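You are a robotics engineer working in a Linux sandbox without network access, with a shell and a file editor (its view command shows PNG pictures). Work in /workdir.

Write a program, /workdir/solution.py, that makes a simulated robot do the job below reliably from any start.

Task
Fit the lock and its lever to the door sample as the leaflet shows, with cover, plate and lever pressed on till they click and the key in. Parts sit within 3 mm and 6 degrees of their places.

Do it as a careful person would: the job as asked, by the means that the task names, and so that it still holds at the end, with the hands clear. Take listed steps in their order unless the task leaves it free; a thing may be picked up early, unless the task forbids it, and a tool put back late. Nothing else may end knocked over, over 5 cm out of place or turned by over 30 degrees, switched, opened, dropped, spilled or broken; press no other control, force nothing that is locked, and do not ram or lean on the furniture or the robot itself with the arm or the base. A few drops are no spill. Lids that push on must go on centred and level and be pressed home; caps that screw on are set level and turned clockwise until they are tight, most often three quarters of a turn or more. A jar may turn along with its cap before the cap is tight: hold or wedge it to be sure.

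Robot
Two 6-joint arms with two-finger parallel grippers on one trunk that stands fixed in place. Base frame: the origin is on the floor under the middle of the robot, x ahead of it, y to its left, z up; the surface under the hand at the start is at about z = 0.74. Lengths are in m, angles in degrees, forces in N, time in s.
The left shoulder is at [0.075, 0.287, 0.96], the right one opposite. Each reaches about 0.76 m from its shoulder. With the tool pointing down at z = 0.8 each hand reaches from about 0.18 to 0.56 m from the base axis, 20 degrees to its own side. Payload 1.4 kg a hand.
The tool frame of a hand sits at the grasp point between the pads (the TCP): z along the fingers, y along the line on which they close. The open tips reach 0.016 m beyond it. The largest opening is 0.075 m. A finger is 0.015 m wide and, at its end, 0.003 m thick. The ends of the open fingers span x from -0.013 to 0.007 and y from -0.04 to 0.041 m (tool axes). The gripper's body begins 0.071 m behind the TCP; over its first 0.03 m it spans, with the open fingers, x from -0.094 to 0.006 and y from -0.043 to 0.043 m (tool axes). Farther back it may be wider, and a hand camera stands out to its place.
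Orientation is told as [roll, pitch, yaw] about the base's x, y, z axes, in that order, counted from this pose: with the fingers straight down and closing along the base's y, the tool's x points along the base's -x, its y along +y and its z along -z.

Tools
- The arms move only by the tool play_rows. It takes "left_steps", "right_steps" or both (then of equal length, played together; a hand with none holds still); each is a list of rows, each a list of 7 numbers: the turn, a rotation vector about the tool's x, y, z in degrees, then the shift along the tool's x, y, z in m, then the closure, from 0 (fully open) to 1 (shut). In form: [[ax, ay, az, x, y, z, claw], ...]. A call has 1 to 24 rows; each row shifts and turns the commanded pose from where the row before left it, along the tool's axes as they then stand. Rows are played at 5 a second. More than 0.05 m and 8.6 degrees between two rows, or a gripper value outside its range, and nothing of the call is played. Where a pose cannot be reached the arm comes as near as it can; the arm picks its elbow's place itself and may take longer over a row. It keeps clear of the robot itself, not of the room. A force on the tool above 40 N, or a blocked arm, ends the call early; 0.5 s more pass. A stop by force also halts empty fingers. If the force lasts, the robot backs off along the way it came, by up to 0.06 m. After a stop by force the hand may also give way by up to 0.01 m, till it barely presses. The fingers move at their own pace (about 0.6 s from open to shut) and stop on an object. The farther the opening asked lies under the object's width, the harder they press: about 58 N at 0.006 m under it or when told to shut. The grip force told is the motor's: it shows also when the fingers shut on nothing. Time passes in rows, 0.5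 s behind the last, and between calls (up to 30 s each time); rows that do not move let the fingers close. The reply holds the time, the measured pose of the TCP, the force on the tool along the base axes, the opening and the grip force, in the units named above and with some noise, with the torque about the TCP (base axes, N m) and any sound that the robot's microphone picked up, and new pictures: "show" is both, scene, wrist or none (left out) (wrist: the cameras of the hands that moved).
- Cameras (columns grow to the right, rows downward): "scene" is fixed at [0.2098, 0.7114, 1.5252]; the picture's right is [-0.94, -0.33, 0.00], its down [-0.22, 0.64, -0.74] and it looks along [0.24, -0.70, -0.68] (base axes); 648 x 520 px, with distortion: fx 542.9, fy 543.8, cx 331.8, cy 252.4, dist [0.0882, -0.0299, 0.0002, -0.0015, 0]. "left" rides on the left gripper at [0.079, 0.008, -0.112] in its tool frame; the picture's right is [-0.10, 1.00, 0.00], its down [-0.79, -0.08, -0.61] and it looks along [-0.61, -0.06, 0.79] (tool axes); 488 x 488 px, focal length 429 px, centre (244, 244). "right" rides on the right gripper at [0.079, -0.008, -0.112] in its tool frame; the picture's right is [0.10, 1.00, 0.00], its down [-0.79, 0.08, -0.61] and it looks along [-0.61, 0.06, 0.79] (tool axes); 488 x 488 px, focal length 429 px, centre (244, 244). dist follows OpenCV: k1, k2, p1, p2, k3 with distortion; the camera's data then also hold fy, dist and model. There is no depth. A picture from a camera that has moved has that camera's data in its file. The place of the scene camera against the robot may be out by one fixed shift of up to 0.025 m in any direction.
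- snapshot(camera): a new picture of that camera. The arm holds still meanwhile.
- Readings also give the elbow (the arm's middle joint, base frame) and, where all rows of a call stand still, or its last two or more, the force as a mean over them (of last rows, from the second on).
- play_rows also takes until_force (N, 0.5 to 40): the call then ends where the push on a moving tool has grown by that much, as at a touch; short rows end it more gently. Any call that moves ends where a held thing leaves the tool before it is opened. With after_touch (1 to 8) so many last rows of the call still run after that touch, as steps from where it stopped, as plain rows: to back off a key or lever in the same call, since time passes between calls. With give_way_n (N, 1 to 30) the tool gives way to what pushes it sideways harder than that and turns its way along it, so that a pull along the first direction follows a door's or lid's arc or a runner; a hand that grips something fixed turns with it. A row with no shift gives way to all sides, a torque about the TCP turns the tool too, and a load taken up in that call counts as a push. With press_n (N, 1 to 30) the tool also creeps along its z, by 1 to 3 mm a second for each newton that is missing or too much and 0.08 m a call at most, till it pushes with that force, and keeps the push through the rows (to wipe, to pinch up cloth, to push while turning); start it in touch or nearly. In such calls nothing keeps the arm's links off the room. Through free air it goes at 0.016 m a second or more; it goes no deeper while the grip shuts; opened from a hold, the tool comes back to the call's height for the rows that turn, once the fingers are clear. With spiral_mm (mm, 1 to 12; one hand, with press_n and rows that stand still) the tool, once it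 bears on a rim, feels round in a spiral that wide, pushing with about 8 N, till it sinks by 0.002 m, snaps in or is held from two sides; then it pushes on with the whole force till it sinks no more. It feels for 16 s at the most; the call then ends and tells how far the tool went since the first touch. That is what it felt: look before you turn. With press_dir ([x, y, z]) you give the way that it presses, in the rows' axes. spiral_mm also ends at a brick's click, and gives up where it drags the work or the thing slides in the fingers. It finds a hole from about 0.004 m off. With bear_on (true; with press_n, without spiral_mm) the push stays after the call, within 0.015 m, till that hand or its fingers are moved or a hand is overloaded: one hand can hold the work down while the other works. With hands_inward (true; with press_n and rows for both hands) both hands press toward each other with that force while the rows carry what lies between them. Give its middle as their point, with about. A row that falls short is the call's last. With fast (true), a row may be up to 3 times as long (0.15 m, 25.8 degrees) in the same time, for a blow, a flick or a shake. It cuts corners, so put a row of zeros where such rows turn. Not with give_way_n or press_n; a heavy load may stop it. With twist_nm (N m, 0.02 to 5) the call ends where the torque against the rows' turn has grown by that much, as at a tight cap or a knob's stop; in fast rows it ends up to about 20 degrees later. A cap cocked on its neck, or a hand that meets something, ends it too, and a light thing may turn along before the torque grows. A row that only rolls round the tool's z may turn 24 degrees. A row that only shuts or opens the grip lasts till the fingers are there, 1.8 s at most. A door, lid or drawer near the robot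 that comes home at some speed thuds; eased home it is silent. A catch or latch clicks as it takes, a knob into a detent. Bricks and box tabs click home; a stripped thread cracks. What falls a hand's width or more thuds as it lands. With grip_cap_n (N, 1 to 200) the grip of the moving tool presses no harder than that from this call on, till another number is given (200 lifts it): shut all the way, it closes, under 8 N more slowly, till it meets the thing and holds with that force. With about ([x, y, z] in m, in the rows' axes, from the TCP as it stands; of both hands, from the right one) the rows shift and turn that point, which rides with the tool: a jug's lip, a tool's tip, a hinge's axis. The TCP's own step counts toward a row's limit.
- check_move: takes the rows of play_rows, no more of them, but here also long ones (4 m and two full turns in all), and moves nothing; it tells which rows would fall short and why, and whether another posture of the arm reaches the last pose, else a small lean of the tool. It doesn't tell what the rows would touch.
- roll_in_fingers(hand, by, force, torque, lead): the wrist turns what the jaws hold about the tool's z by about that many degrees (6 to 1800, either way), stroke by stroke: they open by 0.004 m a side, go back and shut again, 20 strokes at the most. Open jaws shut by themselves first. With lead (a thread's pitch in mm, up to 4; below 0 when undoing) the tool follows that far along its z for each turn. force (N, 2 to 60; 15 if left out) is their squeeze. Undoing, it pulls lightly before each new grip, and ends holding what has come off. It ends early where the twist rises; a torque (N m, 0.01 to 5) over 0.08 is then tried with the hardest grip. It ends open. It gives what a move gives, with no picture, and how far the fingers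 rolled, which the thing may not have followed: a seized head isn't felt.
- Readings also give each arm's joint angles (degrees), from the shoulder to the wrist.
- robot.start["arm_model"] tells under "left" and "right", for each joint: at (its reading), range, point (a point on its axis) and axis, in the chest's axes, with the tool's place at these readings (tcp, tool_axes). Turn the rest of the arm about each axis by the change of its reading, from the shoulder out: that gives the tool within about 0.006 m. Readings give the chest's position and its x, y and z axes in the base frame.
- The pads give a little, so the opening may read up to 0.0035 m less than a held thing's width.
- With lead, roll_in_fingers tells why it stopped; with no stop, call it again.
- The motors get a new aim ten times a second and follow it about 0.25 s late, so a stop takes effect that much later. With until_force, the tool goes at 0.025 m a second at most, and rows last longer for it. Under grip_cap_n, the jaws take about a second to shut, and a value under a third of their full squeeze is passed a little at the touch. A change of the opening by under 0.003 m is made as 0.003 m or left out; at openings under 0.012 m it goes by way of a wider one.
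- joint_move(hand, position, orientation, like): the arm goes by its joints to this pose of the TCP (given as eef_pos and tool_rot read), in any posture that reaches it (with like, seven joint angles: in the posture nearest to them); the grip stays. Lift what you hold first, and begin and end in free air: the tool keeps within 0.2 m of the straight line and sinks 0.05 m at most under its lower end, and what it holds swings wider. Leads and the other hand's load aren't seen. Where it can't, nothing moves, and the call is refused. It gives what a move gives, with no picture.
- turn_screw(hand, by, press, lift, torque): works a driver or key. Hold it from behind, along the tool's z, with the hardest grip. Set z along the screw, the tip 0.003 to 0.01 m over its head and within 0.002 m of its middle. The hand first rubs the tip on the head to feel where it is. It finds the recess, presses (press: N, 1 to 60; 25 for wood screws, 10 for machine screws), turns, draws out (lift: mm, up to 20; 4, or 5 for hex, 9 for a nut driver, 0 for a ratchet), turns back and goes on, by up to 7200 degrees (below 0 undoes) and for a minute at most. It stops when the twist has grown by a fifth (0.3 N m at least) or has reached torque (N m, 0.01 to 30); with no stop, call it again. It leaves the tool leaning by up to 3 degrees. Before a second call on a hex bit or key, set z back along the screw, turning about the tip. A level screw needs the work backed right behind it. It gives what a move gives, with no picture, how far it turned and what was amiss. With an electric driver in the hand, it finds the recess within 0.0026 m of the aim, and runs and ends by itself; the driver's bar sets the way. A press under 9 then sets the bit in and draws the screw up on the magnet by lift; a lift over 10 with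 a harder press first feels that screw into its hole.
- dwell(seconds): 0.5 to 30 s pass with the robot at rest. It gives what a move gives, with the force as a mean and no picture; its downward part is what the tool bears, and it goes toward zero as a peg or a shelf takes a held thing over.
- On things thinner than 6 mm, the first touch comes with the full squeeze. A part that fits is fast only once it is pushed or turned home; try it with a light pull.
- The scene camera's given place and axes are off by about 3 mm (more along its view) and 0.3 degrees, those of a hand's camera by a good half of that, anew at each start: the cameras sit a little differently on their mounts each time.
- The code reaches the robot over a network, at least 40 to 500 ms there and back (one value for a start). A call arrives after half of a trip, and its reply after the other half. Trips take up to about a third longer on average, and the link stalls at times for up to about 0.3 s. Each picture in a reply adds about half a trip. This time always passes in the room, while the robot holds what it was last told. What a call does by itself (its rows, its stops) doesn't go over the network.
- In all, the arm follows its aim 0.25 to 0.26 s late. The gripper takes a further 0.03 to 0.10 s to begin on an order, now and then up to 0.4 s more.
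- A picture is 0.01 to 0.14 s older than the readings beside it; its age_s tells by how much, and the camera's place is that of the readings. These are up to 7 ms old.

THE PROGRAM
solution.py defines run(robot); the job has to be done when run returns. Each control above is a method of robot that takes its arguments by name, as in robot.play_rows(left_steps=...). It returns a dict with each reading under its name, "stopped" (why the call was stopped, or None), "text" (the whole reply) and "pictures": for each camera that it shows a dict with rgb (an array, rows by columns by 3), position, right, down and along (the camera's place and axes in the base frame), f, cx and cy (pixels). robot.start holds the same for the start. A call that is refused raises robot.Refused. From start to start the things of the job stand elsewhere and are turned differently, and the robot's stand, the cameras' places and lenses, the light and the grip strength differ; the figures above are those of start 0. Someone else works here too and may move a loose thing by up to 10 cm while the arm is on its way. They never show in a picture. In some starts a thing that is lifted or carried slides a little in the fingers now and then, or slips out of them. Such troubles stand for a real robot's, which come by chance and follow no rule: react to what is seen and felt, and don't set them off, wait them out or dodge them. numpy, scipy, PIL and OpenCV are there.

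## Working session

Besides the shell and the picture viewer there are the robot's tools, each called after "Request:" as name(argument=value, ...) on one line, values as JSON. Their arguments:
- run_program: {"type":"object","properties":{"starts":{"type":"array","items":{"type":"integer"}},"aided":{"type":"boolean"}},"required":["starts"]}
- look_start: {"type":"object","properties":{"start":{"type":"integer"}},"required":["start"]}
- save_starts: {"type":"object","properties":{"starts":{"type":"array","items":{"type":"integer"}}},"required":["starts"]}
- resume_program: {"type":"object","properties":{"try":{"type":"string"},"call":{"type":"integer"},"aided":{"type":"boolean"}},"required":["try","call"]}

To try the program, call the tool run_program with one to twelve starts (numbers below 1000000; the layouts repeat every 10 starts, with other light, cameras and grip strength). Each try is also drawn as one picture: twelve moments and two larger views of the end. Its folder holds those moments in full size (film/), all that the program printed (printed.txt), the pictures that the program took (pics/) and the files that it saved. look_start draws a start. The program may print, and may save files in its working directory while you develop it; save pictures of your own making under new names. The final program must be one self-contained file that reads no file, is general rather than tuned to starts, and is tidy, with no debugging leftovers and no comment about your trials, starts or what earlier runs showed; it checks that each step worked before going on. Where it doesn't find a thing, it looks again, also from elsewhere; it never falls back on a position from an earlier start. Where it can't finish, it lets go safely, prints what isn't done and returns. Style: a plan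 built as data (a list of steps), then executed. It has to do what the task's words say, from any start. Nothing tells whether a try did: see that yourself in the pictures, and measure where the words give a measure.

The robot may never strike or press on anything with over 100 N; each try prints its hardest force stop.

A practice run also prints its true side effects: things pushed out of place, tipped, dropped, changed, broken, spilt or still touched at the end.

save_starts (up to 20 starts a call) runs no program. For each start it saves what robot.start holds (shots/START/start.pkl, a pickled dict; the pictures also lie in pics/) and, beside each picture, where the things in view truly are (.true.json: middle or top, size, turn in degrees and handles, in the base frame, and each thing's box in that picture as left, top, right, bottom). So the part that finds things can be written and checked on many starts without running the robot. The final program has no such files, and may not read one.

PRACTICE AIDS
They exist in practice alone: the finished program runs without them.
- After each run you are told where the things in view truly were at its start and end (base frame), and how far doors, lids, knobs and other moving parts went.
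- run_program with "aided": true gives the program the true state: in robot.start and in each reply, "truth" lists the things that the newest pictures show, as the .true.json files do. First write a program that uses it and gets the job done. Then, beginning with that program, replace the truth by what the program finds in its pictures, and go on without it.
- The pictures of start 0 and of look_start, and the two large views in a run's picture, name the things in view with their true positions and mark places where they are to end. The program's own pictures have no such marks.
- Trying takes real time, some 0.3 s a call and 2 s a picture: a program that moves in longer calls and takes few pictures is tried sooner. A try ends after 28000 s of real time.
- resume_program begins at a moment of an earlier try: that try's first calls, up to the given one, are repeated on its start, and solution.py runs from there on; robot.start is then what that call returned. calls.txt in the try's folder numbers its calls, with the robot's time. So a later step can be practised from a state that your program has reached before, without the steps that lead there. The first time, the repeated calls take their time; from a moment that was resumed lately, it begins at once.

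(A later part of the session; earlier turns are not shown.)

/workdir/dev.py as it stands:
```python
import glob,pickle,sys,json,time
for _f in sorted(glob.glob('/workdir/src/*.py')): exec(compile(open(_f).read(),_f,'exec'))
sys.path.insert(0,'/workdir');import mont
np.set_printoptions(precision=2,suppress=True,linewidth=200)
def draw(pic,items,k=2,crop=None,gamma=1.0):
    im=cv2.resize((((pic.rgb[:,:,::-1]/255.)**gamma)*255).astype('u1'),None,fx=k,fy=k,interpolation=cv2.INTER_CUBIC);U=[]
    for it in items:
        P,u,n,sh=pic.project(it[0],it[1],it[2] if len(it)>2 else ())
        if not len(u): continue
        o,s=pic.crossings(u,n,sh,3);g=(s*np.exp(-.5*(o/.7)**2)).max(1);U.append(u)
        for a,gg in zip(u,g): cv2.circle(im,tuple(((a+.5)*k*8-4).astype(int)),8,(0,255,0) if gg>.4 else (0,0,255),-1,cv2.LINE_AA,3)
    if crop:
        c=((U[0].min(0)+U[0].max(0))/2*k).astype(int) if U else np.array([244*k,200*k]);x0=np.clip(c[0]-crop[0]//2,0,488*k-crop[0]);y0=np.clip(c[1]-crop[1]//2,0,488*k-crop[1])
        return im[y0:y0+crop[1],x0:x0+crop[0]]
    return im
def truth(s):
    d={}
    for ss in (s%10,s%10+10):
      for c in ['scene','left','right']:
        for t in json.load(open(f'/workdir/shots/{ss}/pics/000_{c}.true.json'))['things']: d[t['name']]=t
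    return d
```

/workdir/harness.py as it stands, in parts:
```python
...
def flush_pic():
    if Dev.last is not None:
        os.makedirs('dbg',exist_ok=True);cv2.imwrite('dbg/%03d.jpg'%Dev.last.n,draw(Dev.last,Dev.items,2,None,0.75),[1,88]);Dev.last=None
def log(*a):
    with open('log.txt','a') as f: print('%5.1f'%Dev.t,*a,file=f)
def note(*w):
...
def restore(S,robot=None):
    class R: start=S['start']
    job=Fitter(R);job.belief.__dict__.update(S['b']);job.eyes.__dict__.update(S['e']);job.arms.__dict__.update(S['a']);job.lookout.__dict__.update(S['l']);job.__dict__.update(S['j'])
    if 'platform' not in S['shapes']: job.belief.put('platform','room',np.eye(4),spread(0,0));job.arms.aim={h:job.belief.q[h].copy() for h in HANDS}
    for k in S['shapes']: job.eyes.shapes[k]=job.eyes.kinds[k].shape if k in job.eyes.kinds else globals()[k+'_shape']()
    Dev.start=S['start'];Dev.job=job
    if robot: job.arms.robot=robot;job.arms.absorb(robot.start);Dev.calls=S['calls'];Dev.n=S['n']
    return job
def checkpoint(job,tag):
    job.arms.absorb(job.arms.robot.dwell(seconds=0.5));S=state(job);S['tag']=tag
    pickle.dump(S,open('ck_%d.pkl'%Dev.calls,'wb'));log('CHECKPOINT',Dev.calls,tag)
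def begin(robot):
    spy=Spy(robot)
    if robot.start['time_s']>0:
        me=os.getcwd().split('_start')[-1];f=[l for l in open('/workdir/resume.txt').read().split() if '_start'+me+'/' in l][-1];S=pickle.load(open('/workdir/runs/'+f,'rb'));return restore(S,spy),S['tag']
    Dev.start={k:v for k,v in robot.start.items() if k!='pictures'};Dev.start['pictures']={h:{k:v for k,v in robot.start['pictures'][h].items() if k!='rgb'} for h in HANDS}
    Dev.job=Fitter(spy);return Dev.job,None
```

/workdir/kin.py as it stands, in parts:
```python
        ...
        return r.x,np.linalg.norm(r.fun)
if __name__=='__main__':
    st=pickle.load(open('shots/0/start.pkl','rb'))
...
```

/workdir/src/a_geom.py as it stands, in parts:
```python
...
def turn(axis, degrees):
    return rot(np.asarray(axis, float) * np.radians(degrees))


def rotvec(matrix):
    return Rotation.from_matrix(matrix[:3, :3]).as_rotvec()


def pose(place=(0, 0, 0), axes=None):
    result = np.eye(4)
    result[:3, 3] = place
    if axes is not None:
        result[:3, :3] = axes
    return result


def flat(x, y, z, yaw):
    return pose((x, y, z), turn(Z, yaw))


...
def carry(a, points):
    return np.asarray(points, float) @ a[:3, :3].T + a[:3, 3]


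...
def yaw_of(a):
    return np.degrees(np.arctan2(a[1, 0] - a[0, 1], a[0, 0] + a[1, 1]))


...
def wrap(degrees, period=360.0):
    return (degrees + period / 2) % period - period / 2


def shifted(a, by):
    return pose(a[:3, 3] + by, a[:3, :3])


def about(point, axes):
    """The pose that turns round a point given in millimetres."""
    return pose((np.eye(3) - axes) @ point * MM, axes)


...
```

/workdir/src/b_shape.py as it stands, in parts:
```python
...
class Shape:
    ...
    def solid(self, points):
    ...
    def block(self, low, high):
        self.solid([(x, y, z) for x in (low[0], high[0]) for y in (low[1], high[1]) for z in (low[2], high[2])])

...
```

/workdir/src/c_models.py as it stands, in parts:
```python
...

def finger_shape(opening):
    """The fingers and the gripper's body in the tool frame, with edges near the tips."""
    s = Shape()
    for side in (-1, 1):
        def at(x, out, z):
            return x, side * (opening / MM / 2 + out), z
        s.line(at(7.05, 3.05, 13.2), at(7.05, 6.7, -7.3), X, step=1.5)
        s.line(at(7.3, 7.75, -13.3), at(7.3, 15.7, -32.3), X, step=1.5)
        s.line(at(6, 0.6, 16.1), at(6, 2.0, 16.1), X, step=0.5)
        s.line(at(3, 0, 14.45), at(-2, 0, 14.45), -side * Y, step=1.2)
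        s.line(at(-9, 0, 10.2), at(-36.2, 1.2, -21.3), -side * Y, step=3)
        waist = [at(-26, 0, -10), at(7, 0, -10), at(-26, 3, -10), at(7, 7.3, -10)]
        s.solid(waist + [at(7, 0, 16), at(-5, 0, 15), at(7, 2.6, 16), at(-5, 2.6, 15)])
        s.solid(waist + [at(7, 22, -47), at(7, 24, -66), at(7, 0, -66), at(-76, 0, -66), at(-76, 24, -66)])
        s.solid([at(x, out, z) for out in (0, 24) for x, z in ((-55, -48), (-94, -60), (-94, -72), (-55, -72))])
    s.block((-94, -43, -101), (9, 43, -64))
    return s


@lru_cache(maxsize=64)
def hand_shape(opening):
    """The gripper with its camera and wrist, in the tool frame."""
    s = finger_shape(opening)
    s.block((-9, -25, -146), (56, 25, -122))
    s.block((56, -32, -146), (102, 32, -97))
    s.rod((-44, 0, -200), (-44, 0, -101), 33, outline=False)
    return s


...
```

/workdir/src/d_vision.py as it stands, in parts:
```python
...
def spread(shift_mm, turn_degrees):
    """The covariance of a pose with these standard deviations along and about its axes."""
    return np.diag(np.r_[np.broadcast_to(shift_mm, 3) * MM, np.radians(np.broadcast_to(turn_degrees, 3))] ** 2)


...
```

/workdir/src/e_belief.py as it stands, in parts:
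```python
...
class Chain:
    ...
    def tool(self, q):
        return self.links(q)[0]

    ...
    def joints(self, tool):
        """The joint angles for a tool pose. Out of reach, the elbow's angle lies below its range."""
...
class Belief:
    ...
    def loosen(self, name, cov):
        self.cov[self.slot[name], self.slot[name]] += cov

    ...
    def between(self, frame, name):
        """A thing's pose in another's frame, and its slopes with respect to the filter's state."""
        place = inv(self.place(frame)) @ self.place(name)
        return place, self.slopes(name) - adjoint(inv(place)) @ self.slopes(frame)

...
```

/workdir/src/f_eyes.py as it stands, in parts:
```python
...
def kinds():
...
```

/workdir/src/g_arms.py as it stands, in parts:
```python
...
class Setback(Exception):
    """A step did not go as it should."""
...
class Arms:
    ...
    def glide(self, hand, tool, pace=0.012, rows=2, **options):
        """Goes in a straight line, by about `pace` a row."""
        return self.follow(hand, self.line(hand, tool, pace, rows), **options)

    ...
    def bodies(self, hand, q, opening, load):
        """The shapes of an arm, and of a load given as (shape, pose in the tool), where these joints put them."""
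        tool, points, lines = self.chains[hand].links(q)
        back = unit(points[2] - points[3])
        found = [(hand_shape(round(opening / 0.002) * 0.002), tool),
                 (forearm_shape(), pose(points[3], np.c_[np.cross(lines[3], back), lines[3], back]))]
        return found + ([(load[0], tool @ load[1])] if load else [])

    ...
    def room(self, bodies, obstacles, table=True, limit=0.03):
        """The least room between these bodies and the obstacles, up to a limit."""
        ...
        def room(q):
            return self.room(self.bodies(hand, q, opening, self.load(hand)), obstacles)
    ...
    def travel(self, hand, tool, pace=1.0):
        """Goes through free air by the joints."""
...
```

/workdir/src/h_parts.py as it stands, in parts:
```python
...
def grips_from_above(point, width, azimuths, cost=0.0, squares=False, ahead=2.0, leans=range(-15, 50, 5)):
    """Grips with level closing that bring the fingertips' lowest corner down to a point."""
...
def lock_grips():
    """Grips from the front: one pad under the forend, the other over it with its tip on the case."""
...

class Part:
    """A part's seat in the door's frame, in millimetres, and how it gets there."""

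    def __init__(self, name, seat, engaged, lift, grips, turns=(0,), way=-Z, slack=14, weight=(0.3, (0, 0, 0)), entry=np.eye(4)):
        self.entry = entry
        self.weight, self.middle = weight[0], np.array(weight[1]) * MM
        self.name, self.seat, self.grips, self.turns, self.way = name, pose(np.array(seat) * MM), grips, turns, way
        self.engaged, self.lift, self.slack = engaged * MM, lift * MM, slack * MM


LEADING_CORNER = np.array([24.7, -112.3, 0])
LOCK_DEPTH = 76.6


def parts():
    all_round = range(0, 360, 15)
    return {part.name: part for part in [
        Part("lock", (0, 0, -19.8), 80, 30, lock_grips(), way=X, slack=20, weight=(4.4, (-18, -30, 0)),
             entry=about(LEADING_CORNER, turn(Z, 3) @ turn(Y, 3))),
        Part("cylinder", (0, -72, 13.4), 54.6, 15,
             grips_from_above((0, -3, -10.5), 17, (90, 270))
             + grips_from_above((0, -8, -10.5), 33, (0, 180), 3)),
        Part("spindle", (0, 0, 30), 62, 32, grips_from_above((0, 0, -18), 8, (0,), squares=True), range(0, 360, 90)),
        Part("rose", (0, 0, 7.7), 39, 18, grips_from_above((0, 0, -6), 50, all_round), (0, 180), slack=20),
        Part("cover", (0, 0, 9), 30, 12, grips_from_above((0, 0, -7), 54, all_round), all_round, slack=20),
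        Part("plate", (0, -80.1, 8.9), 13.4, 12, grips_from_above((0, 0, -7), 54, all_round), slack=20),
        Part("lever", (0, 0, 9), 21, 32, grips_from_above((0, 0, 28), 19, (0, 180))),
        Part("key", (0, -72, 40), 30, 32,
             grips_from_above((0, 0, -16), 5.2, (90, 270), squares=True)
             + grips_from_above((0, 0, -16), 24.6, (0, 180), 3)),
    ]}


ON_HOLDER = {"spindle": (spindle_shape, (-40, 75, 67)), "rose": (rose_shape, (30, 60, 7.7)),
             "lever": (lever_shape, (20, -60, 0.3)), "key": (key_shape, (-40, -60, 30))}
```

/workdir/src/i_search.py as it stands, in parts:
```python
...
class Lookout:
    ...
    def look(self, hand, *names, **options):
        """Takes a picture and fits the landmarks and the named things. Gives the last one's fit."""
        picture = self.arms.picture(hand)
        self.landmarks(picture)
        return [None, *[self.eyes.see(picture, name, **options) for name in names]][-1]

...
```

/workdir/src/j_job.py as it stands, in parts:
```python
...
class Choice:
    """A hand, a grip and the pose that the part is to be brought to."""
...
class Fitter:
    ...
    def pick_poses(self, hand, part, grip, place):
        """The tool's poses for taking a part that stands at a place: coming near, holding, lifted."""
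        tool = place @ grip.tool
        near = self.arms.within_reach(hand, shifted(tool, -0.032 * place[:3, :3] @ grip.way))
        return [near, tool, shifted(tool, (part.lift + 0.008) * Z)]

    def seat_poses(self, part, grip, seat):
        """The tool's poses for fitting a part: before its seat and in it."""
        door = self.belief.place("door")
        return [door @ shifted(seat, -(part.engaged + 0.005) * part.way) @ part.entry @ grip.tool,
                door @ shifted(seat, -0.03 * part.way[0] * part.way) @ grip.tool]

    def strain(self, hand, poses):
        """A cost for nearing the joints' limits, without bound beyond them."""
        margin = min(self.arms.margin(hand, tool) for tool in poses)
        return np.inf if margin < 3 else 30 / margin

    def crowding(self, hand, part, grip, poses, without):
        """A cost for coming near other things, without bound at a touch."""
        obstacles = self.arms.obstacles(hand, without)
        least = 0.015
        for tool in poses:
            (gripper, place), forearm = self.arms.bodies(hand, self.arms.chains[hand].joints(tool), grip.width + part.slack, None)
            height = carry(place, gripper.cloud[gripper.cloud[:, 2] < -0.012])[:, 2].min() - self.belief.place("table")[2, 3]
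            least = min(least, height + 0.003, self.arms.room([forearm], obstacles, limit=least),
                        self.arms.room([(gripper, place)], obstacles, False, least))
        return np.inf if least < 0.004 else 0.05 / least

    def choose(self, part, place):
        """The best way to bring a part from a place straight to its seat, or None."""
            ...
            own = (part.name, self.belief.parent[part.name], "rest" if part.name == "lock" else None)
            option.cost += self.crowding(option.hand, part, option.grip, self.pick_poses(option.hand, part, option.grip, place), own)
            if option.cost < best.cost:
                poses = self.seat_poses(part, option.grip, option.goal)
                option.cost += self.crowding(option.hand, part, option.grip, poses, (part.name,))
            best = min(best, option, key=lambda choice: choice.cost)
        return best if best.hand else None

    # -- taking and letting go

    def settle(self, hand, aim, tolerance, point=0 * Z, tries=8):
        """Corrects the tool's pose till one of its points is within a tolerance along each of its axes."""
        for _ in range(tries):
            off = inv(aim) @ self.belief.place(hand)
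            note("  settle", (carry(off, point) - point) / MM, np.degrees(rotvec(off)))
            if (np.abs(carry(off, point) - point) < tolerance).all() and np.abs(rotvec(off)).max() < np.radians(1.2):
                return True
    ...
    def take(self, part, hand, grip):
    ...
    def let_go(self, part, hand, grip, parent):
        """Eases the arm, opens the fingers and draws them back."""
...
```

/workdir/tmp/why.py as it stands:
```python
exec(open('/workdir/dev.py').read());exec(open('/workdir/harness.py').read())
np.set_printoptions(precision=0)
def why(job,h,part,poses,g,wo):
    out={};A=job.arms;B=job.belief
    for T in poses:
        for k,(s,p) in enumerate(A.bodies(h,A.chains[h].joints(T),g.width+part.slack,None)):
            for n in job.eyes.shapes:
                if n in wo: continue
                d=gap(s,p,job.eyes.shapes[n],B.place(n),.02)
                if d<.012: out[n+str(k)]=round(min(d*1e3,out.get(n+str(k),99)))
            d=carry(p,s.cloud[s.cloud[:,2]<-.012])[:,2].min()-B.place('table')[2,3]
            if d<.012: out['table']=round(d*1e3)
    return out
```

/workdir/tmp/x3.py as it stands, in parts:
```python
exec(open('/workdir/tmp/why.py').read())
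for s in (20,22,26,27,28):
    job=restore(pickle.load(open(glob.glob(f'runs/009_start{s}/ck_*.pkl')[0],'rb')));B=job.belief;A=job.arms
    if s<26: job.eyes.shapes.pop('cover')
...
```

```bash
cd /workdir; cat runs/020_start29/log.txt
```

```text
  0.0 left 19.603124336463694 [ 9.61  0.   -2.76]
 71.2   pic 7 l lock 0.70/301/0.78 s5 [-1.2 -2.3 -1.9 -0.4 -0.1  0.1]
 71.2   settle [  3.5   0.7 -13.4] [0.  0.3 0.7]
 73.3   settle [ 0.2 -1.  -0.4] [ 0.1 -0.2 -0.1]
 73.3   pic 8 l lock 0.70/258/0.75 s6 [-0.1  1.9  0.1  0.1 -0.   0.6]
 75.4   settle [ 0.1  1.2 -5.1] [-0.1  0.1 -0.2]
 76.6   settle [-0.5  0.8 -0.1] [-0.2  0.3 -0.3]
 76.6   pic 9 l lock 0.64/241/0.80 s2 [-0.3  0.9  0.6  0.  -0.1  0.2]
 76.6   settle [-0.4 -1.3 -0.7] [-0.1  0.2 -0.3]
 78.7 closed 19.8 20.12586559517347 57.8
 81.2 weight 4.332436102545777
 81.2   pic 10 l lock 0.67/145/0.64 s10 [ 0.2 -0.1 -4.1 -0.   2.9  0.5]
 81.2 in hand [ 0.2 -0.3 -1.5 -3.1 -0.3 -0.1]
 88.9   pic 11 l door 0.86/157/0.86 s13 [ 1.1  0.7  3.  -0.5  0.3  0.3]
 88.9   pic 11 l lock 0.58/145/0.76 s1 [-0.5  0.2  0.1  0.1  0.1  0.3]
 91.3   pic 12 l door 0.74/201/0.67 s2 [-0.6  0.   0.4 -0.   0.1  0.1]
 91.3   pic 12 l lock 0.66/146/0.81 s0 [-0.2  0.2  0.1  0.1 -0.1  0.2]
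 95.1   corner [ 1.5  6.8 -0.4] [0.3 3.  2.9]
 96.2   corner [ 7.6 11.8  1. ] [-0.2  2.8  3.9]
 96.2   corner [ 7.6 11.8  1. ] [-0.2  2.8  3.9]
 99.7   corner [17.3 -1.8  2. ] [-0.5  0.1  1.5]
101.8   corner [34.9 -1.1  1.6] [-0.3  0.1 -0.4]
103.7   corner [52.9 -1.5  2.2] [-0.2 -0.2 -0.6]
111.5   pic 13 l door 0.74/213/0.72 s2 [ 0.7 -2.8 -1.3 -0.1  0.1 -0.5]
111.5   pic 13 l lock 0.34/45 s1 [-1.  -0.  -0.2 -0.1  0.  -0. ]
111.5   corner [52.7 -0.3  0.5] [ 0.2 -0.1 -0.3]
111.5   settle [  2.5  -1.9 -13.5] [-3.  -0.8  0.5]
113.7   settle [-0.6 -0.8  0.6] [-0.1  0.   0.3]
117.8   tip [-0.2  2.4 -0.8]
121.1   short 0.23786178921675338
123.0   pic 14 l door 0.78/222/0.79 s10 [-2.5  0.1  1.   0.1  0.   0.3]
123.0   pic 14 l lock 0.67/59 s6 [ 0.6  0.1 -0.7 -0.1 -0.1  0. ]
123.0   corner [76.7  0.2 -0.4] [-0.  -0.1  0. ]
134.9 CALL 55 dwell {'seconds': 0.5} F [0.0, 0.3, -0.2] 
134.9 CHECKPOINT 55 lock
```

```bash
cd /workdir && python - <<'E'
p='src/h_parts.py';s=open(p).read()
old=s[s.index("class Part:"):s.index("ON_HOLDER")]
new='''class Part:
    """How a part is taken and fitted. Lengths are given in millimetres, the seat in the door's frame.

    The part is lifted by `lift` to get free and starts `standoff` before its seat. Its `tip` may
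    catch at the distances `catches`, and over the last `snap` it has to be pressed.
    """

    def __init__(self, name, seat, grips, lift, standoff, tip=(0, 0, 0), catches=(), snap=0, turns=(0,), twists=True,
                 way=-Z, slack=14, weight=0.3, middle=(0, 0, 0), entry=np.eye(4)):
        self.name, self.grips, self.turns, self.twists = name, grips, turns, twists
        self.seat, self.way, self.weight, self.entry = pose(np.array(seat) * MM), way, weight, entry
        self.lift, self.standoff, self.snap, self.slack = lift * MM, standoff * MM, snap * MM, slack * MM
        self.tip, self.middle, self.catches = np.array(tip) * MM, np.array(middle) * MM, np.array(catches) * MM


LEADING_CORNER = np.array([24.7, -112.3, 0])
LOCK_DEPTH = 76.6


def parts():
    all_round = range(0, 360, 15)
    return {part.name: part for part in [
        Part("lock", (0, 0, -19.8), lock_grips(), 30, 85, way=X, slack=20, weight=4.4, middle=(-18, -30, 0),
             entry=about(LEADING_CORNER, turn(Z, 3) @ turn(Y, 3))),
        Part("cylinder", (0, -72, 13.4),
             grips_from_above((0, -3, -10.5), 17, (90, 270)) + grips_from_above((0, -8, -10.5), 33, (0, 180), 3),
             15, 60, (0, -6, -68), (54.6, 41.8), weight=1.5, middle=(0, -6, -34)),
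        Part("spindle", (0, 0, 30), grips_from_above((0, 0, -18), 8, (0,), squares=True),
             32, 68, (0, 0, -92), (62, 49.2), turns=range(0, 360, 90), middle=(0, 0, -46)),
        Part("rose", (0, 0, 7.7), grips_from_above((0, 0, -6), 50, all_round),
             18, 44, (0, 0, -7.8), (30, 10), turns=(0, 180), slack=20),
        Part("cover", (0, 0, 9), grips_from_above((0, 0, -7), 54, all_round),
             12, 35, (0, 0, -5), (22, 7.7), 4, turns=all_round, twists=False, slack=20),
        Part("plate", (0, -80.1, 8.9), grips_from_above((0, 0, -7), 54, all_round),
             12, 19, (0, 0, -9), (13.4,), 4, slack=20),
        Part("lever", (0, 0, 9), grips_from_above((0, 0, 28), 19, (0, 180)),
             32, 27, (0, 0, 0), (21,), 5, weight=1.5, middle=(45, 0, 45)),
        Part("key", (0, -72, 40),
             grips_from_above((0, 0, -16), 5.2, (90, 270), squares=True) + grips_from_above((0, 0, -16), 24.6, (0, 180), 3),
             32, 36, (0, 0, -56), (29.4,)),
    ]}


'''
s=s.replace(old,new)
s=s.replace("grips_from_above((0, 0, -18), 8, (0,), squares=True)","grips_from_above((0, 0, -18), 8, range(0, 360, 90), squares=True)")
open(p,'w').write(s)
p='src/j_job.py';s=open(p).read()
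s=s.replace("-(part.engaged + 0.005) * part.way","-part.standoff * part.way")
s+='''
    # -- the parts that go in from above

    def over_seat(self, part, seat, height, aside=(0, 0), twist=0.0):
        """The tool's pose that holds a part at a height over its seat."""
        place = shifted(seat, np.r_[aside, height]) @ about(part.tip / MM, turn(Z, twist))
        return self.belief.place("door") @ place @ inv(self.belief.local[part.name])

    def off_seat(self, part, seat):
        """How far the part's tip is from its place, along the door's axes."""
        place = self.belief.between("door", part.name)[0]
        off = carry(place, part.tip) - carry(seat, part.tip)
        note("  off", off / MM, np.degrees(rotvec(place @ inv(seat))))
        return off

    def hover(self, part, hand, seat):
        """Brings a part just over where it goes in, by sight."""
        for height in (part.standoff + 0.004, part.standoff, part.catches[0] + 0.004):
            self.lookout.look(hand, part.name)
            self.settle(hand, self.over_seat(part, seat, height), 0.0015, carry(self.belief.local[part.name], part.tip), 3)

    def feel_in(self, part, hand, seat):
        """Lowers a part with a light push. Where it catches, it is slid and twisted about till it sinks."""
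        arms = self.arms
        tip = carry(self.belief.local[part.name], part.tip)
        arms.glide(hand, self.over_seat(part, seat, part.catches[0] - 0.0025), 0.002, free=False)
        lowest, stalls, side = part.catches[0], 0, np.zeros(2)
        while stalls < 26:
            *aside, height = self.off_seat(part, seat)
            if height < part.snap + 0.001:
                return True
            if height < lowest - 0.002:
                lowest, stalls, side = height, 0, 0.3 * side
            else:
                stalls += 1
            if stalls % 9 == 8:
                self.lookout.look(hand, part.name)
            aim = 0.0004 * np.sqrt(max(stalls - 3, 0)) * np.array([np.cos(1.1 * stalls), np.sin(1.1 * stalls)])
            twist = part.twists * min(max(stalls - 3, 0) * 0.5, 5) * (-1) ** stalls
            if stalls:
                side = 0.8 * side + 250 * (aim - aside)
                side *= min(1, 1.6 / np.linalg.norm(side))
                goal = height - 0.001
            else:
                goal = max([height - 0.015, 0] + [catch - 0.002 for catch in part.catches if catch < height - 0.001])
            arms.glide(hand, self.over_seat(part, seat, goal, aim, twist), 0.003, 3, force=np.r_[side, -1.3 - 0.06 * stalls], point=tip)
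        return False

    def fit_from_above(self, part, hand, seat):
        self.arms.travel(hand, self.over_seat(part, seat, part.standoff + 0.012))
        for _ in range(4):
            self.hover(part, hand, seat)
            if self.feel_in(part, hand, seat):
                return
            self.arms.glide(hand, self.over_seat(part, seat, part.standoff + 0.004), 0.004)
            self.belief.loosen(part.name, spread(1, 2))
        raise Setback("the %s does not go in" % part.name)

    def press(self, part, hand, seat, forces):
        """Bears on a held part with growing force, till it clicks."""
        point = carry(self.belief.local[part.name], part.middle * (0, 0, 1))
        for force in forces:
            height = self.off_seat(part, seat)[2]
            reply = self.arms.glide(hand, self.over_seat(part, seat, height - 0.001), rows=4, force=-force * Z, point=point)
            note("  press", force)
            if "click" in reply["text"]:
                return True
        return False
'''
open(p,'w').write(s)
E
echo 020_start29/ck_55.pkl >> resume.txt
cat > solution.py <<'E'
exec(open('/workdir/dev.py').read());exec(open('/workdir/harness.py').read())
def run(robot):
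  job,tag=begin(robot);A=job.arms;B=job.belief
  try:
    name='cylinder'
    part=job.parts[name];c=job.choose(part,B.place(name));h=c.hand;log(h,c.cost,c.grip.tool[:3,2]*10,c.grip.width)
    job.take(part,c.hand,c.grip)
    job.fit_from_above(part,h,c.goal)
    job.press(part,h,c.goal,(2,3,4));job.off_seat(part,c.goal)
    job.let_go(part,h,c.grip,'door')
    B.loosen(name,spread((1,1,3),1));job.lookout.look(h,name);job.off_seat(part,c.goal)
    checkpoint(job,name)
  finally: flush_pic()
E
```

```text
(no output)
```

Request:
resume_program(try="020_start29", call=55)

```text
start 29: the program crashed; ended at 135 s after 0 calls; force stops 0; side effects: none; picture: runs/021_start29/film.png
truly, at the start (base frame, m): mortise lock middle [0.617, 0.296, 0.771], turned -73.0 degrees; lock cylinder middle [0.466, -0.273, 0.774], turned 47.0 degrees; square spindle middle [0.42, -0.342, 0.791], turned -94.0 degrees; handle rose middle [0.489, -0.362, 0.769], turned -94.0 degrees; door key middle [0.411, -0.476, 0.772], turned -94.0 degrees; rose cover middle [0.346, 0.144, 0.745], turned -120.0 degrees; keyhole plate middle [0.362, 0.005, 0.744], turned -51.0 degrees; door lever middle [0.527, -0.485, 0.798], turned -94.0 degrees; fittings holder middle [0.455, -0.419, 0.768], turned -94.0 degrees
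truly, at the end (base frame, m): mortise lock middle [0.51, -0.055, 0.786], turned -90.0 degrees; lock cylinder middle [0.466, -0.273, 0.774], turned 47.0 degrees; square spindle middle [0.42, -0.342, 0.791], turned -94.0 degrees; handle rose middle [0.489, -0.362, 0.769], turned -94.0 degrees; door key middle [0.411, -0.476, 0.772], turned -94.0 degrees; rose cover middle [0.346, 0.144, 0.745], turned -120.0 degrees; keyhole plate middle [0.362, 0.005, 0.744], turned -51.0 degrees; door lever middle [0.527, -0.485, 0.798], turned -94.0 degrees; fittings holder middle [0.455, -0.419, 0.768], turned -94.0 degrees; drain grate middle [0.431, 0.485, 0.76], turned -90.0 degrees; grate rest middle [0.431, 0.485, 0.749], turned -90.0 degrees; dip tube middle [0.535, 0.482, 0.761], turned -90.0 degrees; drain frame middle [0.435, 0.615, 0.76], turned -90.0 degrees
Traceback (most recent call last):
  File "solution.py", line 6, in run
    part=job.parts[name];c=job.choose(part,B.place(name));h=c.hand;log(h,c.cost,c.grip.tool[:3,2]*10,c.grip.width)
                                                            ^^^^^^
AttributeError: 'NoneType' object has no attribute 'hand'
```

```bash
cd /workdir; cat runs/021_start29/log.txt
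```

```text
cat: runs/021_start29/log.txt: No such file or directory
```

```bash
cd /workdir && cat > tmp/plan.py <<'E'
exec(open('/workdir/tmp/why.py').read())
COVER={0:(.426,.176),1:None,2:None,3:None,4:None,5:None}
def load(s):
    job=restore(pickle.load(open(glob.glob(f'runs/009_start{s}/ck_*.pkl')[0],'rb')));B=job.belief
    t=truth(s)
    for k,n in (('cover','rose cover'),('cylinder','lock cylinder'),('plate','keyhole plate')):
        if n in t:
            c=t[n]['centre'];yaw=t[n]['yaw']+90;K=job.eyes.kinds[k]
            B.local[k]=flat(c[0],c[1],0,yaw)@K.resting@pose((0,.008*(k=='cylinder'),0))
        else: print('no truth',k)
    return job
def desc(g):
    R=g.tool[:3,:3];ax=-R[:,1];az=np.degrees(np.arctan2(R[1,1],R[0,1]))-90
    return 'az%d lean%d w%d'%(round(wrap(az)),round(np.degrees(np.arcsin((turn(Z,-az)@R[:,2])[0]))),g.width*1e3)
if __name__=='__main__':
  for s in map(int,sys.argv[1:]):
    job=load(s);B=job.belief;print('L',s)
    for name,part in job.parts.items():
        t=time.time();c=job.choose(part,B.place(name))
        if c: print('  ',name,c.hand,'%.0f'%c.cost,desc(c.grip),'spin',round(yaw_of(c.goal)),'%.1fs'%(time.time()-t))
        else:
            n=[[sum(job.strain(h,job.pick_poses(h,part,g,B.place(name)))<np.inf for g in part.grips),sum(job.strain(h,job.seat_poses(part,g,part.seat))<np.inf for g in part.grips)] for h in HANDS]
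            print('  ',name,'NONE',n,B.place(name)[:2,3]*1e3,round(yaw_of(B.place(name))),'%.1fs'%(time.time()-t))
        B.put(name,'door',part.seat,spread(0,0))
E
(python tmp/plan.py 20 21 22 23 24 > tmp/p1.txt &  python tmp/plan.py 25 26 27 28 29 > tmp/p2.txt; wait); cat tmp/p1.txt tmp/p2.txt
```

```text
L 20
   lock left 31 az-90 lean0 w20 spin 0 1.1s
   cylinder NONE [[np.int64(1), 0], [np.int64(33), np.int64(14)]] [ 280. -304.] -93 0.3s
   spindle right 16 az0 lean35 w8 spin 0 0.2s
   rose NONE [[0, np.int64(25)], [np.int64(31), np.int64(41)]] [ 633. -275.] -1 1.9s
   cover NONE [[np.int64(197), np.int64(28)], [np.int64(21), np.int64(41)]] [426. 176.] 56 7.3s
   plate NONE [[np.int64(192), np.int64(10)], [np.int64(182), np.int64(82)]] [380.  15.] -100 1.6s
   lever right 15 az0 lean40 w19 spin 0 0.1s
   key right 18 az0 lean35 w24 spin 0 0.2s
L 21
   lock left 21 az-90 lean0 w20 spin 0 1.2s
   cylinder NONE [[np.int64(2), 0], [np.int64(33), np.int64(13)]] [ 259. -301.] -90 0.2s
   spindle right 15 az0 lean35 w8 spin 0 0.2s
   rose NONE [[0, np.int64(25)], [np.int64(183), np.int64(41)]] [ 503. -354.] 25 2.0s
   cover NONE [[np.int64(197), np.int64(25)], [np.int64(195), np.int64(41)]] [338.  -6.] 105 10.4s
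   plate NONE [[np.int64(196), np.int64(9)], [np.int64(10), np.int64(81)]] [376. 243.] -113 1.3s
   lever right 14 az0 lean40 w19 spin 0 0.1s
   key right 18 az0 lean30 w24 spin 0 0.2s
L 22
   lock left 36 az-90 lean-12 w20 spin 0 0.9s
   cylinder NONE [[0, 0], [np.int64(1), np.int64(16)]] [ 679. -515.] -126 0.3s
   spindle right 15 az-90 lean35 w8 spin 90 0.3s
   rose NONE [[0, np.int64(16)], [np.int64(193), np.int64(53)]] [ 463. -364.] 20 1.9s
   cover NONE [[np.int64(92), np.int64(17)], [0, np.int64(56)]] [571. 201.] -29 3.4s
   plate NONE [[np.int64(167), np.int64(3)], [np.int64(195), np.int64(113)]] [354. -73.] -178 1.6s
   lever right 14 az0 lean30 w19 spin 0 0.1s
   key right 17 az-90 lean-5 w5 spin 0 0.2s
L 23
   lock left 24 az-90 lean-4 w20 spin 0 1.2s
   cylinder NONE [[0, 0], [np.int64(10), np.int64(17)]] [ 601. -232.] -38 0.3s
   spindle right 15 az0 lean35 w8 spin 0 0.2s
   rose NONE [[0, np.int64(29)], [np.int64(183), np.int64(46)]] [ 502. -293.] 3 2.1s
   cover NONE [[np.int64(195), np.int64(31)], [0, np.int64(49)]] [458. 278.] -124 5.0s
   plate NONE [[np.int64(151), np.int64(13)], [np.int64(196), np.int64(110)]] [ 344. -101.] -28 2.2s
   lever right 14 az0 lean35 w19 spin 0 0.1s
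   key right 14 az-90 lean-10 w5 spin 0 0.3s
L 24
   lock left 33 az-90 lean-12 w20 spin 0 1.1s
   cylinder NONE [[0, 0], [np.int64(2), np.int64(6)]] [ 668. -344.] -55 0.3s
   spindle right 17 az0 lean40 w8 spin 0 0.2s
   rose NONE [[0, np.int64(14)], [np.int64(195), np.int64(26)]] [ 443. -335.] -11 1.5s
   cover NONE [[np.int64(195), np.int64(15)], [0, np.int64(27)]] [400. 372.] 36 3.3s
   plate NONE [[np.int64(195), np.int64(3)], [np.int64(10), np.int64(52)]] [396. 229.] -48 1.3s
   lever right 15 az0 lean40 w19 spin 0 0.1s
   key right 19 az0 lean30 w24 spin 0 0.1s
L 25
   lock left 21 az-90 lean0 w20 spin 0 1.3s
   cylinder NONE [[0, 0], [np.int64(32), np.int64(16)]] [ 385. -406.] 98 0.3s
   spindle right 15 az0 lean35 w8 spin 0 0.2s
   rose NONE [[0, np.int64(28)], [np.int64(93), np.int64(41)]] [ 568. -363.] 21 1.8s
   cover NONE [[np.int64(190), np.int64(28)], [np.int64(15), np.int64(43)]] [465. 170.] 19 6.8s
   plate NONE [[np.int64(193), np.int64(10)], [np.int64(145), np.int64(99)]] [365.  90.] 18 2.6s
   lever right 15 az0 lean45 w19 spin 0 0.2s
   key right 19 az0 lean35 w24 spin 0 0.2s
L 26
   lock left 26 az-90 lean0 w20 spin 0 1.1s
   cylinder NONE [[0, 0], [np.int64(15), np.int64(14)]] [ 565. -261.] -134 0.3s
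   spindle right 16 az-90 lean35 w8 spin 90 0.2s
   rose NONE [[0, np.int64(27)], [np.int64(194), np.int64(40)]] [ 363. -350.] 29 1.8s
   cover NONE [[np.int64(197), np.int64(28)], [np.int64(35), np.int64(41)]] [390. 169.] -54 7.8s
   plate NONE [[np.int64(196), np.int64(10)], [np.int64(197), np.int64(80)]] [293. -12.] 37 1.7s
   lever right 14 az0 lean35 w19 spin 0 0.1s
   key right 16 az-90 lean-10 w5 spin 0 0.2s
L 27
   lock left 28 az-90 lean4 w20 spin 0 1.1s
   cylinder NONE [[0, 0], [np.int64(30), np.int64(20)]] [ 341. -338.] 49 0.3s
   spindle right 15 az0 lean35 w8 spin 0 0.4s
   rose NONE [[0, np.int64(17)], [np.int64(169), np.int64(62)]] [ 527. -317.] -2 2.0s
   cover NONE [[np.int64(93), np.int64(17)], [np.int64(194), np.int64(66)]] [411. -81.] 176 11.9s
   plate NONE [[np.int64(195), np.int64(3)], [np.int64(16), np.int64(141)]] [449. 173.] 67 1.5s
   lever right 13 az0 lean30 w19 spin 0 0.1s
   key right 14 az-90 lean-5 w5 spin 0 0.2s
L 28
   lock left 49 az90 lean-16 w20 spin 0 1.9s
   cylinder NONE [[np.int64(36), 0], [np.int64(35), np.int64(3)]] [397.   4.] 50 0.2s
   spindle right 19 az90 lean45 w8 spin -90 0.1s
   rose NONE [[0, np.int64(19)], [np.int64(192), np.int64(10)]] [ 472. -244.] -8 1.4s
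   cover NONE [[np.int64(190), np.int64(20)], [0, np.int64(12)]] [469. 435.] 142 3.6s
   plate NONE [[np.int64(196), np.int64(8)], [np.int64(135), np.int64(28)]] [403.  69.] -20 1.4s
   lever right 17 az0 lean45 w19 spin 0 0.1s
   key right 20 az0 lean35 w24 spin 0 0.1s
L 29
   lock left 20 az-90 lean0 w20 spin 0 1.2s
   cylinder NONE [[0, 0], [np.int64(26), np.int64(16)]] [ 461. -279.] 137 0.3s
   spindle right 15 az0 lean35 w8 spin 0 0.2s
   rose NONE [[0, np.int64(25)], [np.int64(191), np.int64(41)]] [ 485. -366.] -5 1.7s
   cover NONE [[np.int64(197), np.int64(25)], [np.int64(84), np.int64(42)]] [346. 144.] -30 8.7s
   plate NONE [[np.int64(190), np.int64(10)], [np.int64(191), np.int64(102)]] [362.   5.] 39 2.1s
   lever right 14 az0 lean35 w19 spin 0 0.1s
   key right 15 az-90 lean-10 w5 spin 0 0.2s
```

```bash
cd /workdir && python - <<'E'
p='src/c_models.py';s=open(p).read()
s=s.replace('''def finger_shape(opening):''','''def finger_shape(opening, tips=True):''')
s=s.replace('''        s.solid(waist + [at(7, 0, 16), at(-5, 0, 15), at(7, 2.6, 16), at(-5, 2.6, 15)])
''','''        if tips:
            s.solid(waist + [at(7, 0, 16), at(-5, 0, 15), at(7, 2.6, 16), at(-5, 2.6, 15)])
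''')
s=s.replace('''def hand_shape(opening):''','''def hand_shape(opening, tips=True):''').replace("s = finger_shape(opening)\n    s.block((-9","s = finger_shape(opening, tips)\n    s.block((-9")
open(p,'w').write(s)
p='src/j_job.py';s=open(p).read()
old=s[s.index("    def crowding("):s.index("    # -- taking and")]
new='''    def crowding(self, hand, part, grip, poses, support):
        """A cost for coming near other things, without bound at a touch. The fingertips may near the support."""
        arms = self.arms
        obstacles = arms.obstacles(hand, (part.name, *support))
        supports = [(self.eyes.shapes[name], self.belief.place(name)) for name in support if name in self.eyes.shapes]
        opening = round((grip.width + part.slack) / 0.002) * 0.002
        least = 0.015
        for tool in poses:
            gripper, forearm = arms.bodies(hand, arms.chains[hand].joints(tool), opening, None)
            least = arms.room([(hand_shape(opening, False), tool), forearm], supports, limit=least - 0.002) + 0.002
            least = arms.room([gripper, forearm], obstacles, False, least)
            if least < 0.004:
                return np.inf
        return 0.05 / least

    def choose(self, part, place):
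        """The best way to bring a part from a place straight to its seat, or None."""
        options = []
        for hand in HANDS:
            for grip in part.grips:
                cost = grip.cost + self.strain(hand, self.pick_poses(hand, part, grip, place))
                for spin in part.turns if cost < np.inf else ():
                    seat = part.seat @ flat(0, 0, 0, spin)
                    options.append(Choice(cost + self.strain(hand, self.seat_poses(part, grip, seat)), hand, grip, seat))
        best = Choice(np.inf, None, None, None)
        for option in sorted(options, key=lambda option: option.cost):
            if option.cost + 6.5 >= best.cost:
                break
            hand, grip = option.hand, option.grip
            option.cost += self.crowding(hand, part, grip, self.pick_poses(hand, part, grip, place), part.lies_on)
            if option.cost < best.cost:
                option.cost += self.crowding(hand, part, grip, self.seat_poses(part, grip, option.goal), part.sits_on)
            best = min(best, option, key=lambda choice: choice.cost)
        return best if best.hand else None

'''
s=s.replace(old,new)
s=s.replace("part.lies_on",'("holder", "rest")').replace("part.sits_on",'("door", "rose", "cover", "plate", "cylinder")')
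open(p,'w').write(s)
p='tmp/plan.py';s=open(p).read()
s=s.replace("n=[[sum(","n=[[int(sum(").replace("for g in part.grips),sum(","for g in part.grips)),int(sum(").replace("for g in part.grips)] for h","for g in part.grips))] for h")
s=s.replace("if c: print('  ',name,c.hand,'%.0f'%c.cost,desc(c.grip),'spin',round(yaw_of(c.goal)),'%.1fs'%(time.time()-t))","if c: print('|',name[:4],c.hand[0],'%.0f'%c.cost,desc(c.grip),end=' ')")
s=s.replace("print('  ',name,'NONE',n,B.place(name)[:2,3]*1e3,round(yaw_of(B.place(name))),'%.1fs'%(time.time()-t))","print('|',name,'NONE',n,end=' ')").replace("print('L',s)","print('\\nL',s,end=' ')")
open(p,'w').write(s)
E
(python tmp/plan.py 20 21 22 23 24 > tmp/p1.txt &  python tmp/plan.py 25 26 27 28 29 > tmp/p2.txt; wait); cat tmp/p1.txt tmp/p2.txt
```

```text
L 20 | lock l 29 az-90 lean0 w20 | cyli r 17 az0 lean25 w33 | spin r 13 az0 lean40 w8 | rose r 14 az15 lean40 w50 | cove r 14 az-15 lean40 w54 | plat r 13 az45 lean20 w54 | leve r 15 az0 lean40 w19 | key r 15 az0 lean30 w24 
L 21 | lock l 19 az-90 lean0 w20 | cyli r 17 az0 lean25 w33 | spin r 13 az0 lean35 w8 | rose r 13 az15 lean35 w50 | cove r 12 az-60 lean30 w54 | plate NONE [[196, 9], [10, 81]] | leve r 14 az0 lean40 w19 | key r 15 az0 lean30 w24 
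L 22 | lock l 35 az-90 lean-12 w20 | cylinder NONE [[0, 0], [1, 16]] | spin r 12 az0 lean30 w8 | rose r 12 az15 lean30 w50 | cove l 16 az-45 lean45 w54 | plat r 12 az120 lean-5 w54 | leve r 14 az0 lean30 w19 | key r 15 az0 lean25 w24 
L 23 | lock l 23 az-90 lean-4 w20 | cyli r 16 az90 lean35 w17 | spin r 13 az0 lean35 w8 | rose r 12 az15 lean30 w50 | cove l 14 az135 lean35 w54 | plat r 11 az30 lean20 w54 | leve r 14 az0 lean35 w19 | key r 13 az-90 lean-10 w5 
L 24 | lock l 30 az-90 lean-12 w20 | cyli r 26 az90 lean45 w17 | spin r 14 az0 lean40 w8 | rose r 13 az15 lean35 w50 | cove l 15 az-90 lean45 w54 | plat r 17 az75 lean45 w54 | leve r 15 az0 lean40 w19 | key r 16 az0 lean30 w24 
L 25 | lock l 20 az-90 lean0 w20 | cyli r 14 az-90 lean-10 w17 | spin r 13 az0 lean35 w8 | rose r 13 az15 lean35 w50 | cove l 14 az-30 lean35 w54 | plat r 12 az30 lean25 w54 | leve r 15 az0 lean45 w19 | key r 16 az0 lean35 w24 
L 26 | lock l 24 az-90 lean0 w20 | cyli r 16 az90 lean35 w17 | spin r 14 az-90 lean35 w8 | rose r 13 az15 lean30 w50 | cove r 13 az105 lean35 w54 | plat r 12 az30 lean25 w54 | leve r 14 az0 lean35 w19 | key r 14 az-90 lean-10 w5 
L 27 | lock l 27 az-90 lean0 w20 | cyli r 12 az-90 lean0 w17 | spin r 12 az0 lean30 w8 | rose r 12 az15 lean25 w50 | cove r 12 az-165 lean25 w54 | plat r 15 az-15 lean40 w54 | leve r 13 az0 lean30 w19 | key r 12 az-90 lean0 w5 
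L 28 | lock l 53 az90 lean-16 w21 | cyli r 18 az0 lean40 w33 | spin r 17 az90 lean45 w8 | rose r 14 az15 lean45 w50 | cove l 14 az-150 lean45 w54 | plat r 14 az30 lean40 w54 | leve r 17 az0 lean45 w19 | key r 17 az0 lean40 w24 
L 29 | lock l 19 az-90 lean0 w20 | cyli r 14 az-90 lean-10 w17 | spin r 13 az0 lean35 w8 | rose r 13 az15 lean30 w50 | cove r 13 az90 lean35 w54 | plat r 12 az30 lean20 w54 | leve r 14 az0 lean35 w19 | key r 13 az-90 lean-10 w5 
```

Request:
resume_program(try="020_start29", call=55)

```text
start 29: the program crashed; ended at 457 s after 220 calls; force stops 0; side effects: dl cylinder is still touched; picture: runs/022_start29/film.png
truly, at the start (base frame, m): mortise lock middle [0.617, 0.296, 0.771], turned -73.0 degrees; lock cylinder middle [0.466, -0.273, 0.774], turned 47.0 degrees; square spindle middle [0.42, -0.342, 0.791], turned -94.0 degrees; handle rose middle [0.489, -0.362, 0.769], turned -94.0 degrees; door key middle [0.411, -0.476, 0.772], turned -94.0 degrees; rose cover middle [0.346, 0.144, 0.745], turned -120.0 degrees; keyhole plate middle [0.362, 0.005, 0.744], turned -51.0 degrees; door lever middle [0.527, -0.485, 0.798], turned -94.0 degrees; fittings holder middle [0.455, -0.419, 0.768], turned -94.0 degrees
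truly, at the end (base frame, m): mortise lock middle [0.51, -0.055, 0.786], turned -90.0 degrees; lock cylinder middle [0.527, -0.11, 0.851], turned -89.0 degrees; square spindle middle [0.42, -0.342, 0.791], turned -94.0 degrees; handle rose middle [0.489, -0.362, 0.769], turned -94.0 degrees; door key middle [0.411, -0.476, 0.772], turned -94.0 degrees; rose cover middle [0.346, 0.144, 0.745], turned -120.0 degrees; keyhole plate middle [0.362, 0.005, 0.744], turned -51.0 degrees; door lever middle [0.527, -0.485, 0.798], turned -94.0 degrees; door lock leaflet middle [0.776, -0.123, 0.873], turned -107.0 degrees; drain grate middle [0.431, 0.485, 0.76], turned -90.0 degrees; fittings holder middle [0.455, -0.419, 0.768], turned -94.0 degrees; grate rest middle [0.431, 0.485, 0.749], turned -90.0 degrees; dip tube middle [0.535, 0.482, 0.761], turned -90.0 degrees; drain frame middle [0.435, 0.615, 0.76], turned -90.0 degrees; lock rest middle [0.628, 0.3, 0.752], turned -73.0 degrees
Traceback (most recent call last):
  File "solution.py", line 8, in run
    job.fit_from_above(part,h,c.goal)
    ~~~~~~~~~~~~~~~~~~^^^^^^^^^^^^^^^
  File "/workdir/src/j_job.py", line 269, in fit_from_above
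    raise Setback("the %s does not go in" % part.name)
<run_path>.Setback: the cylinder does not go in
```

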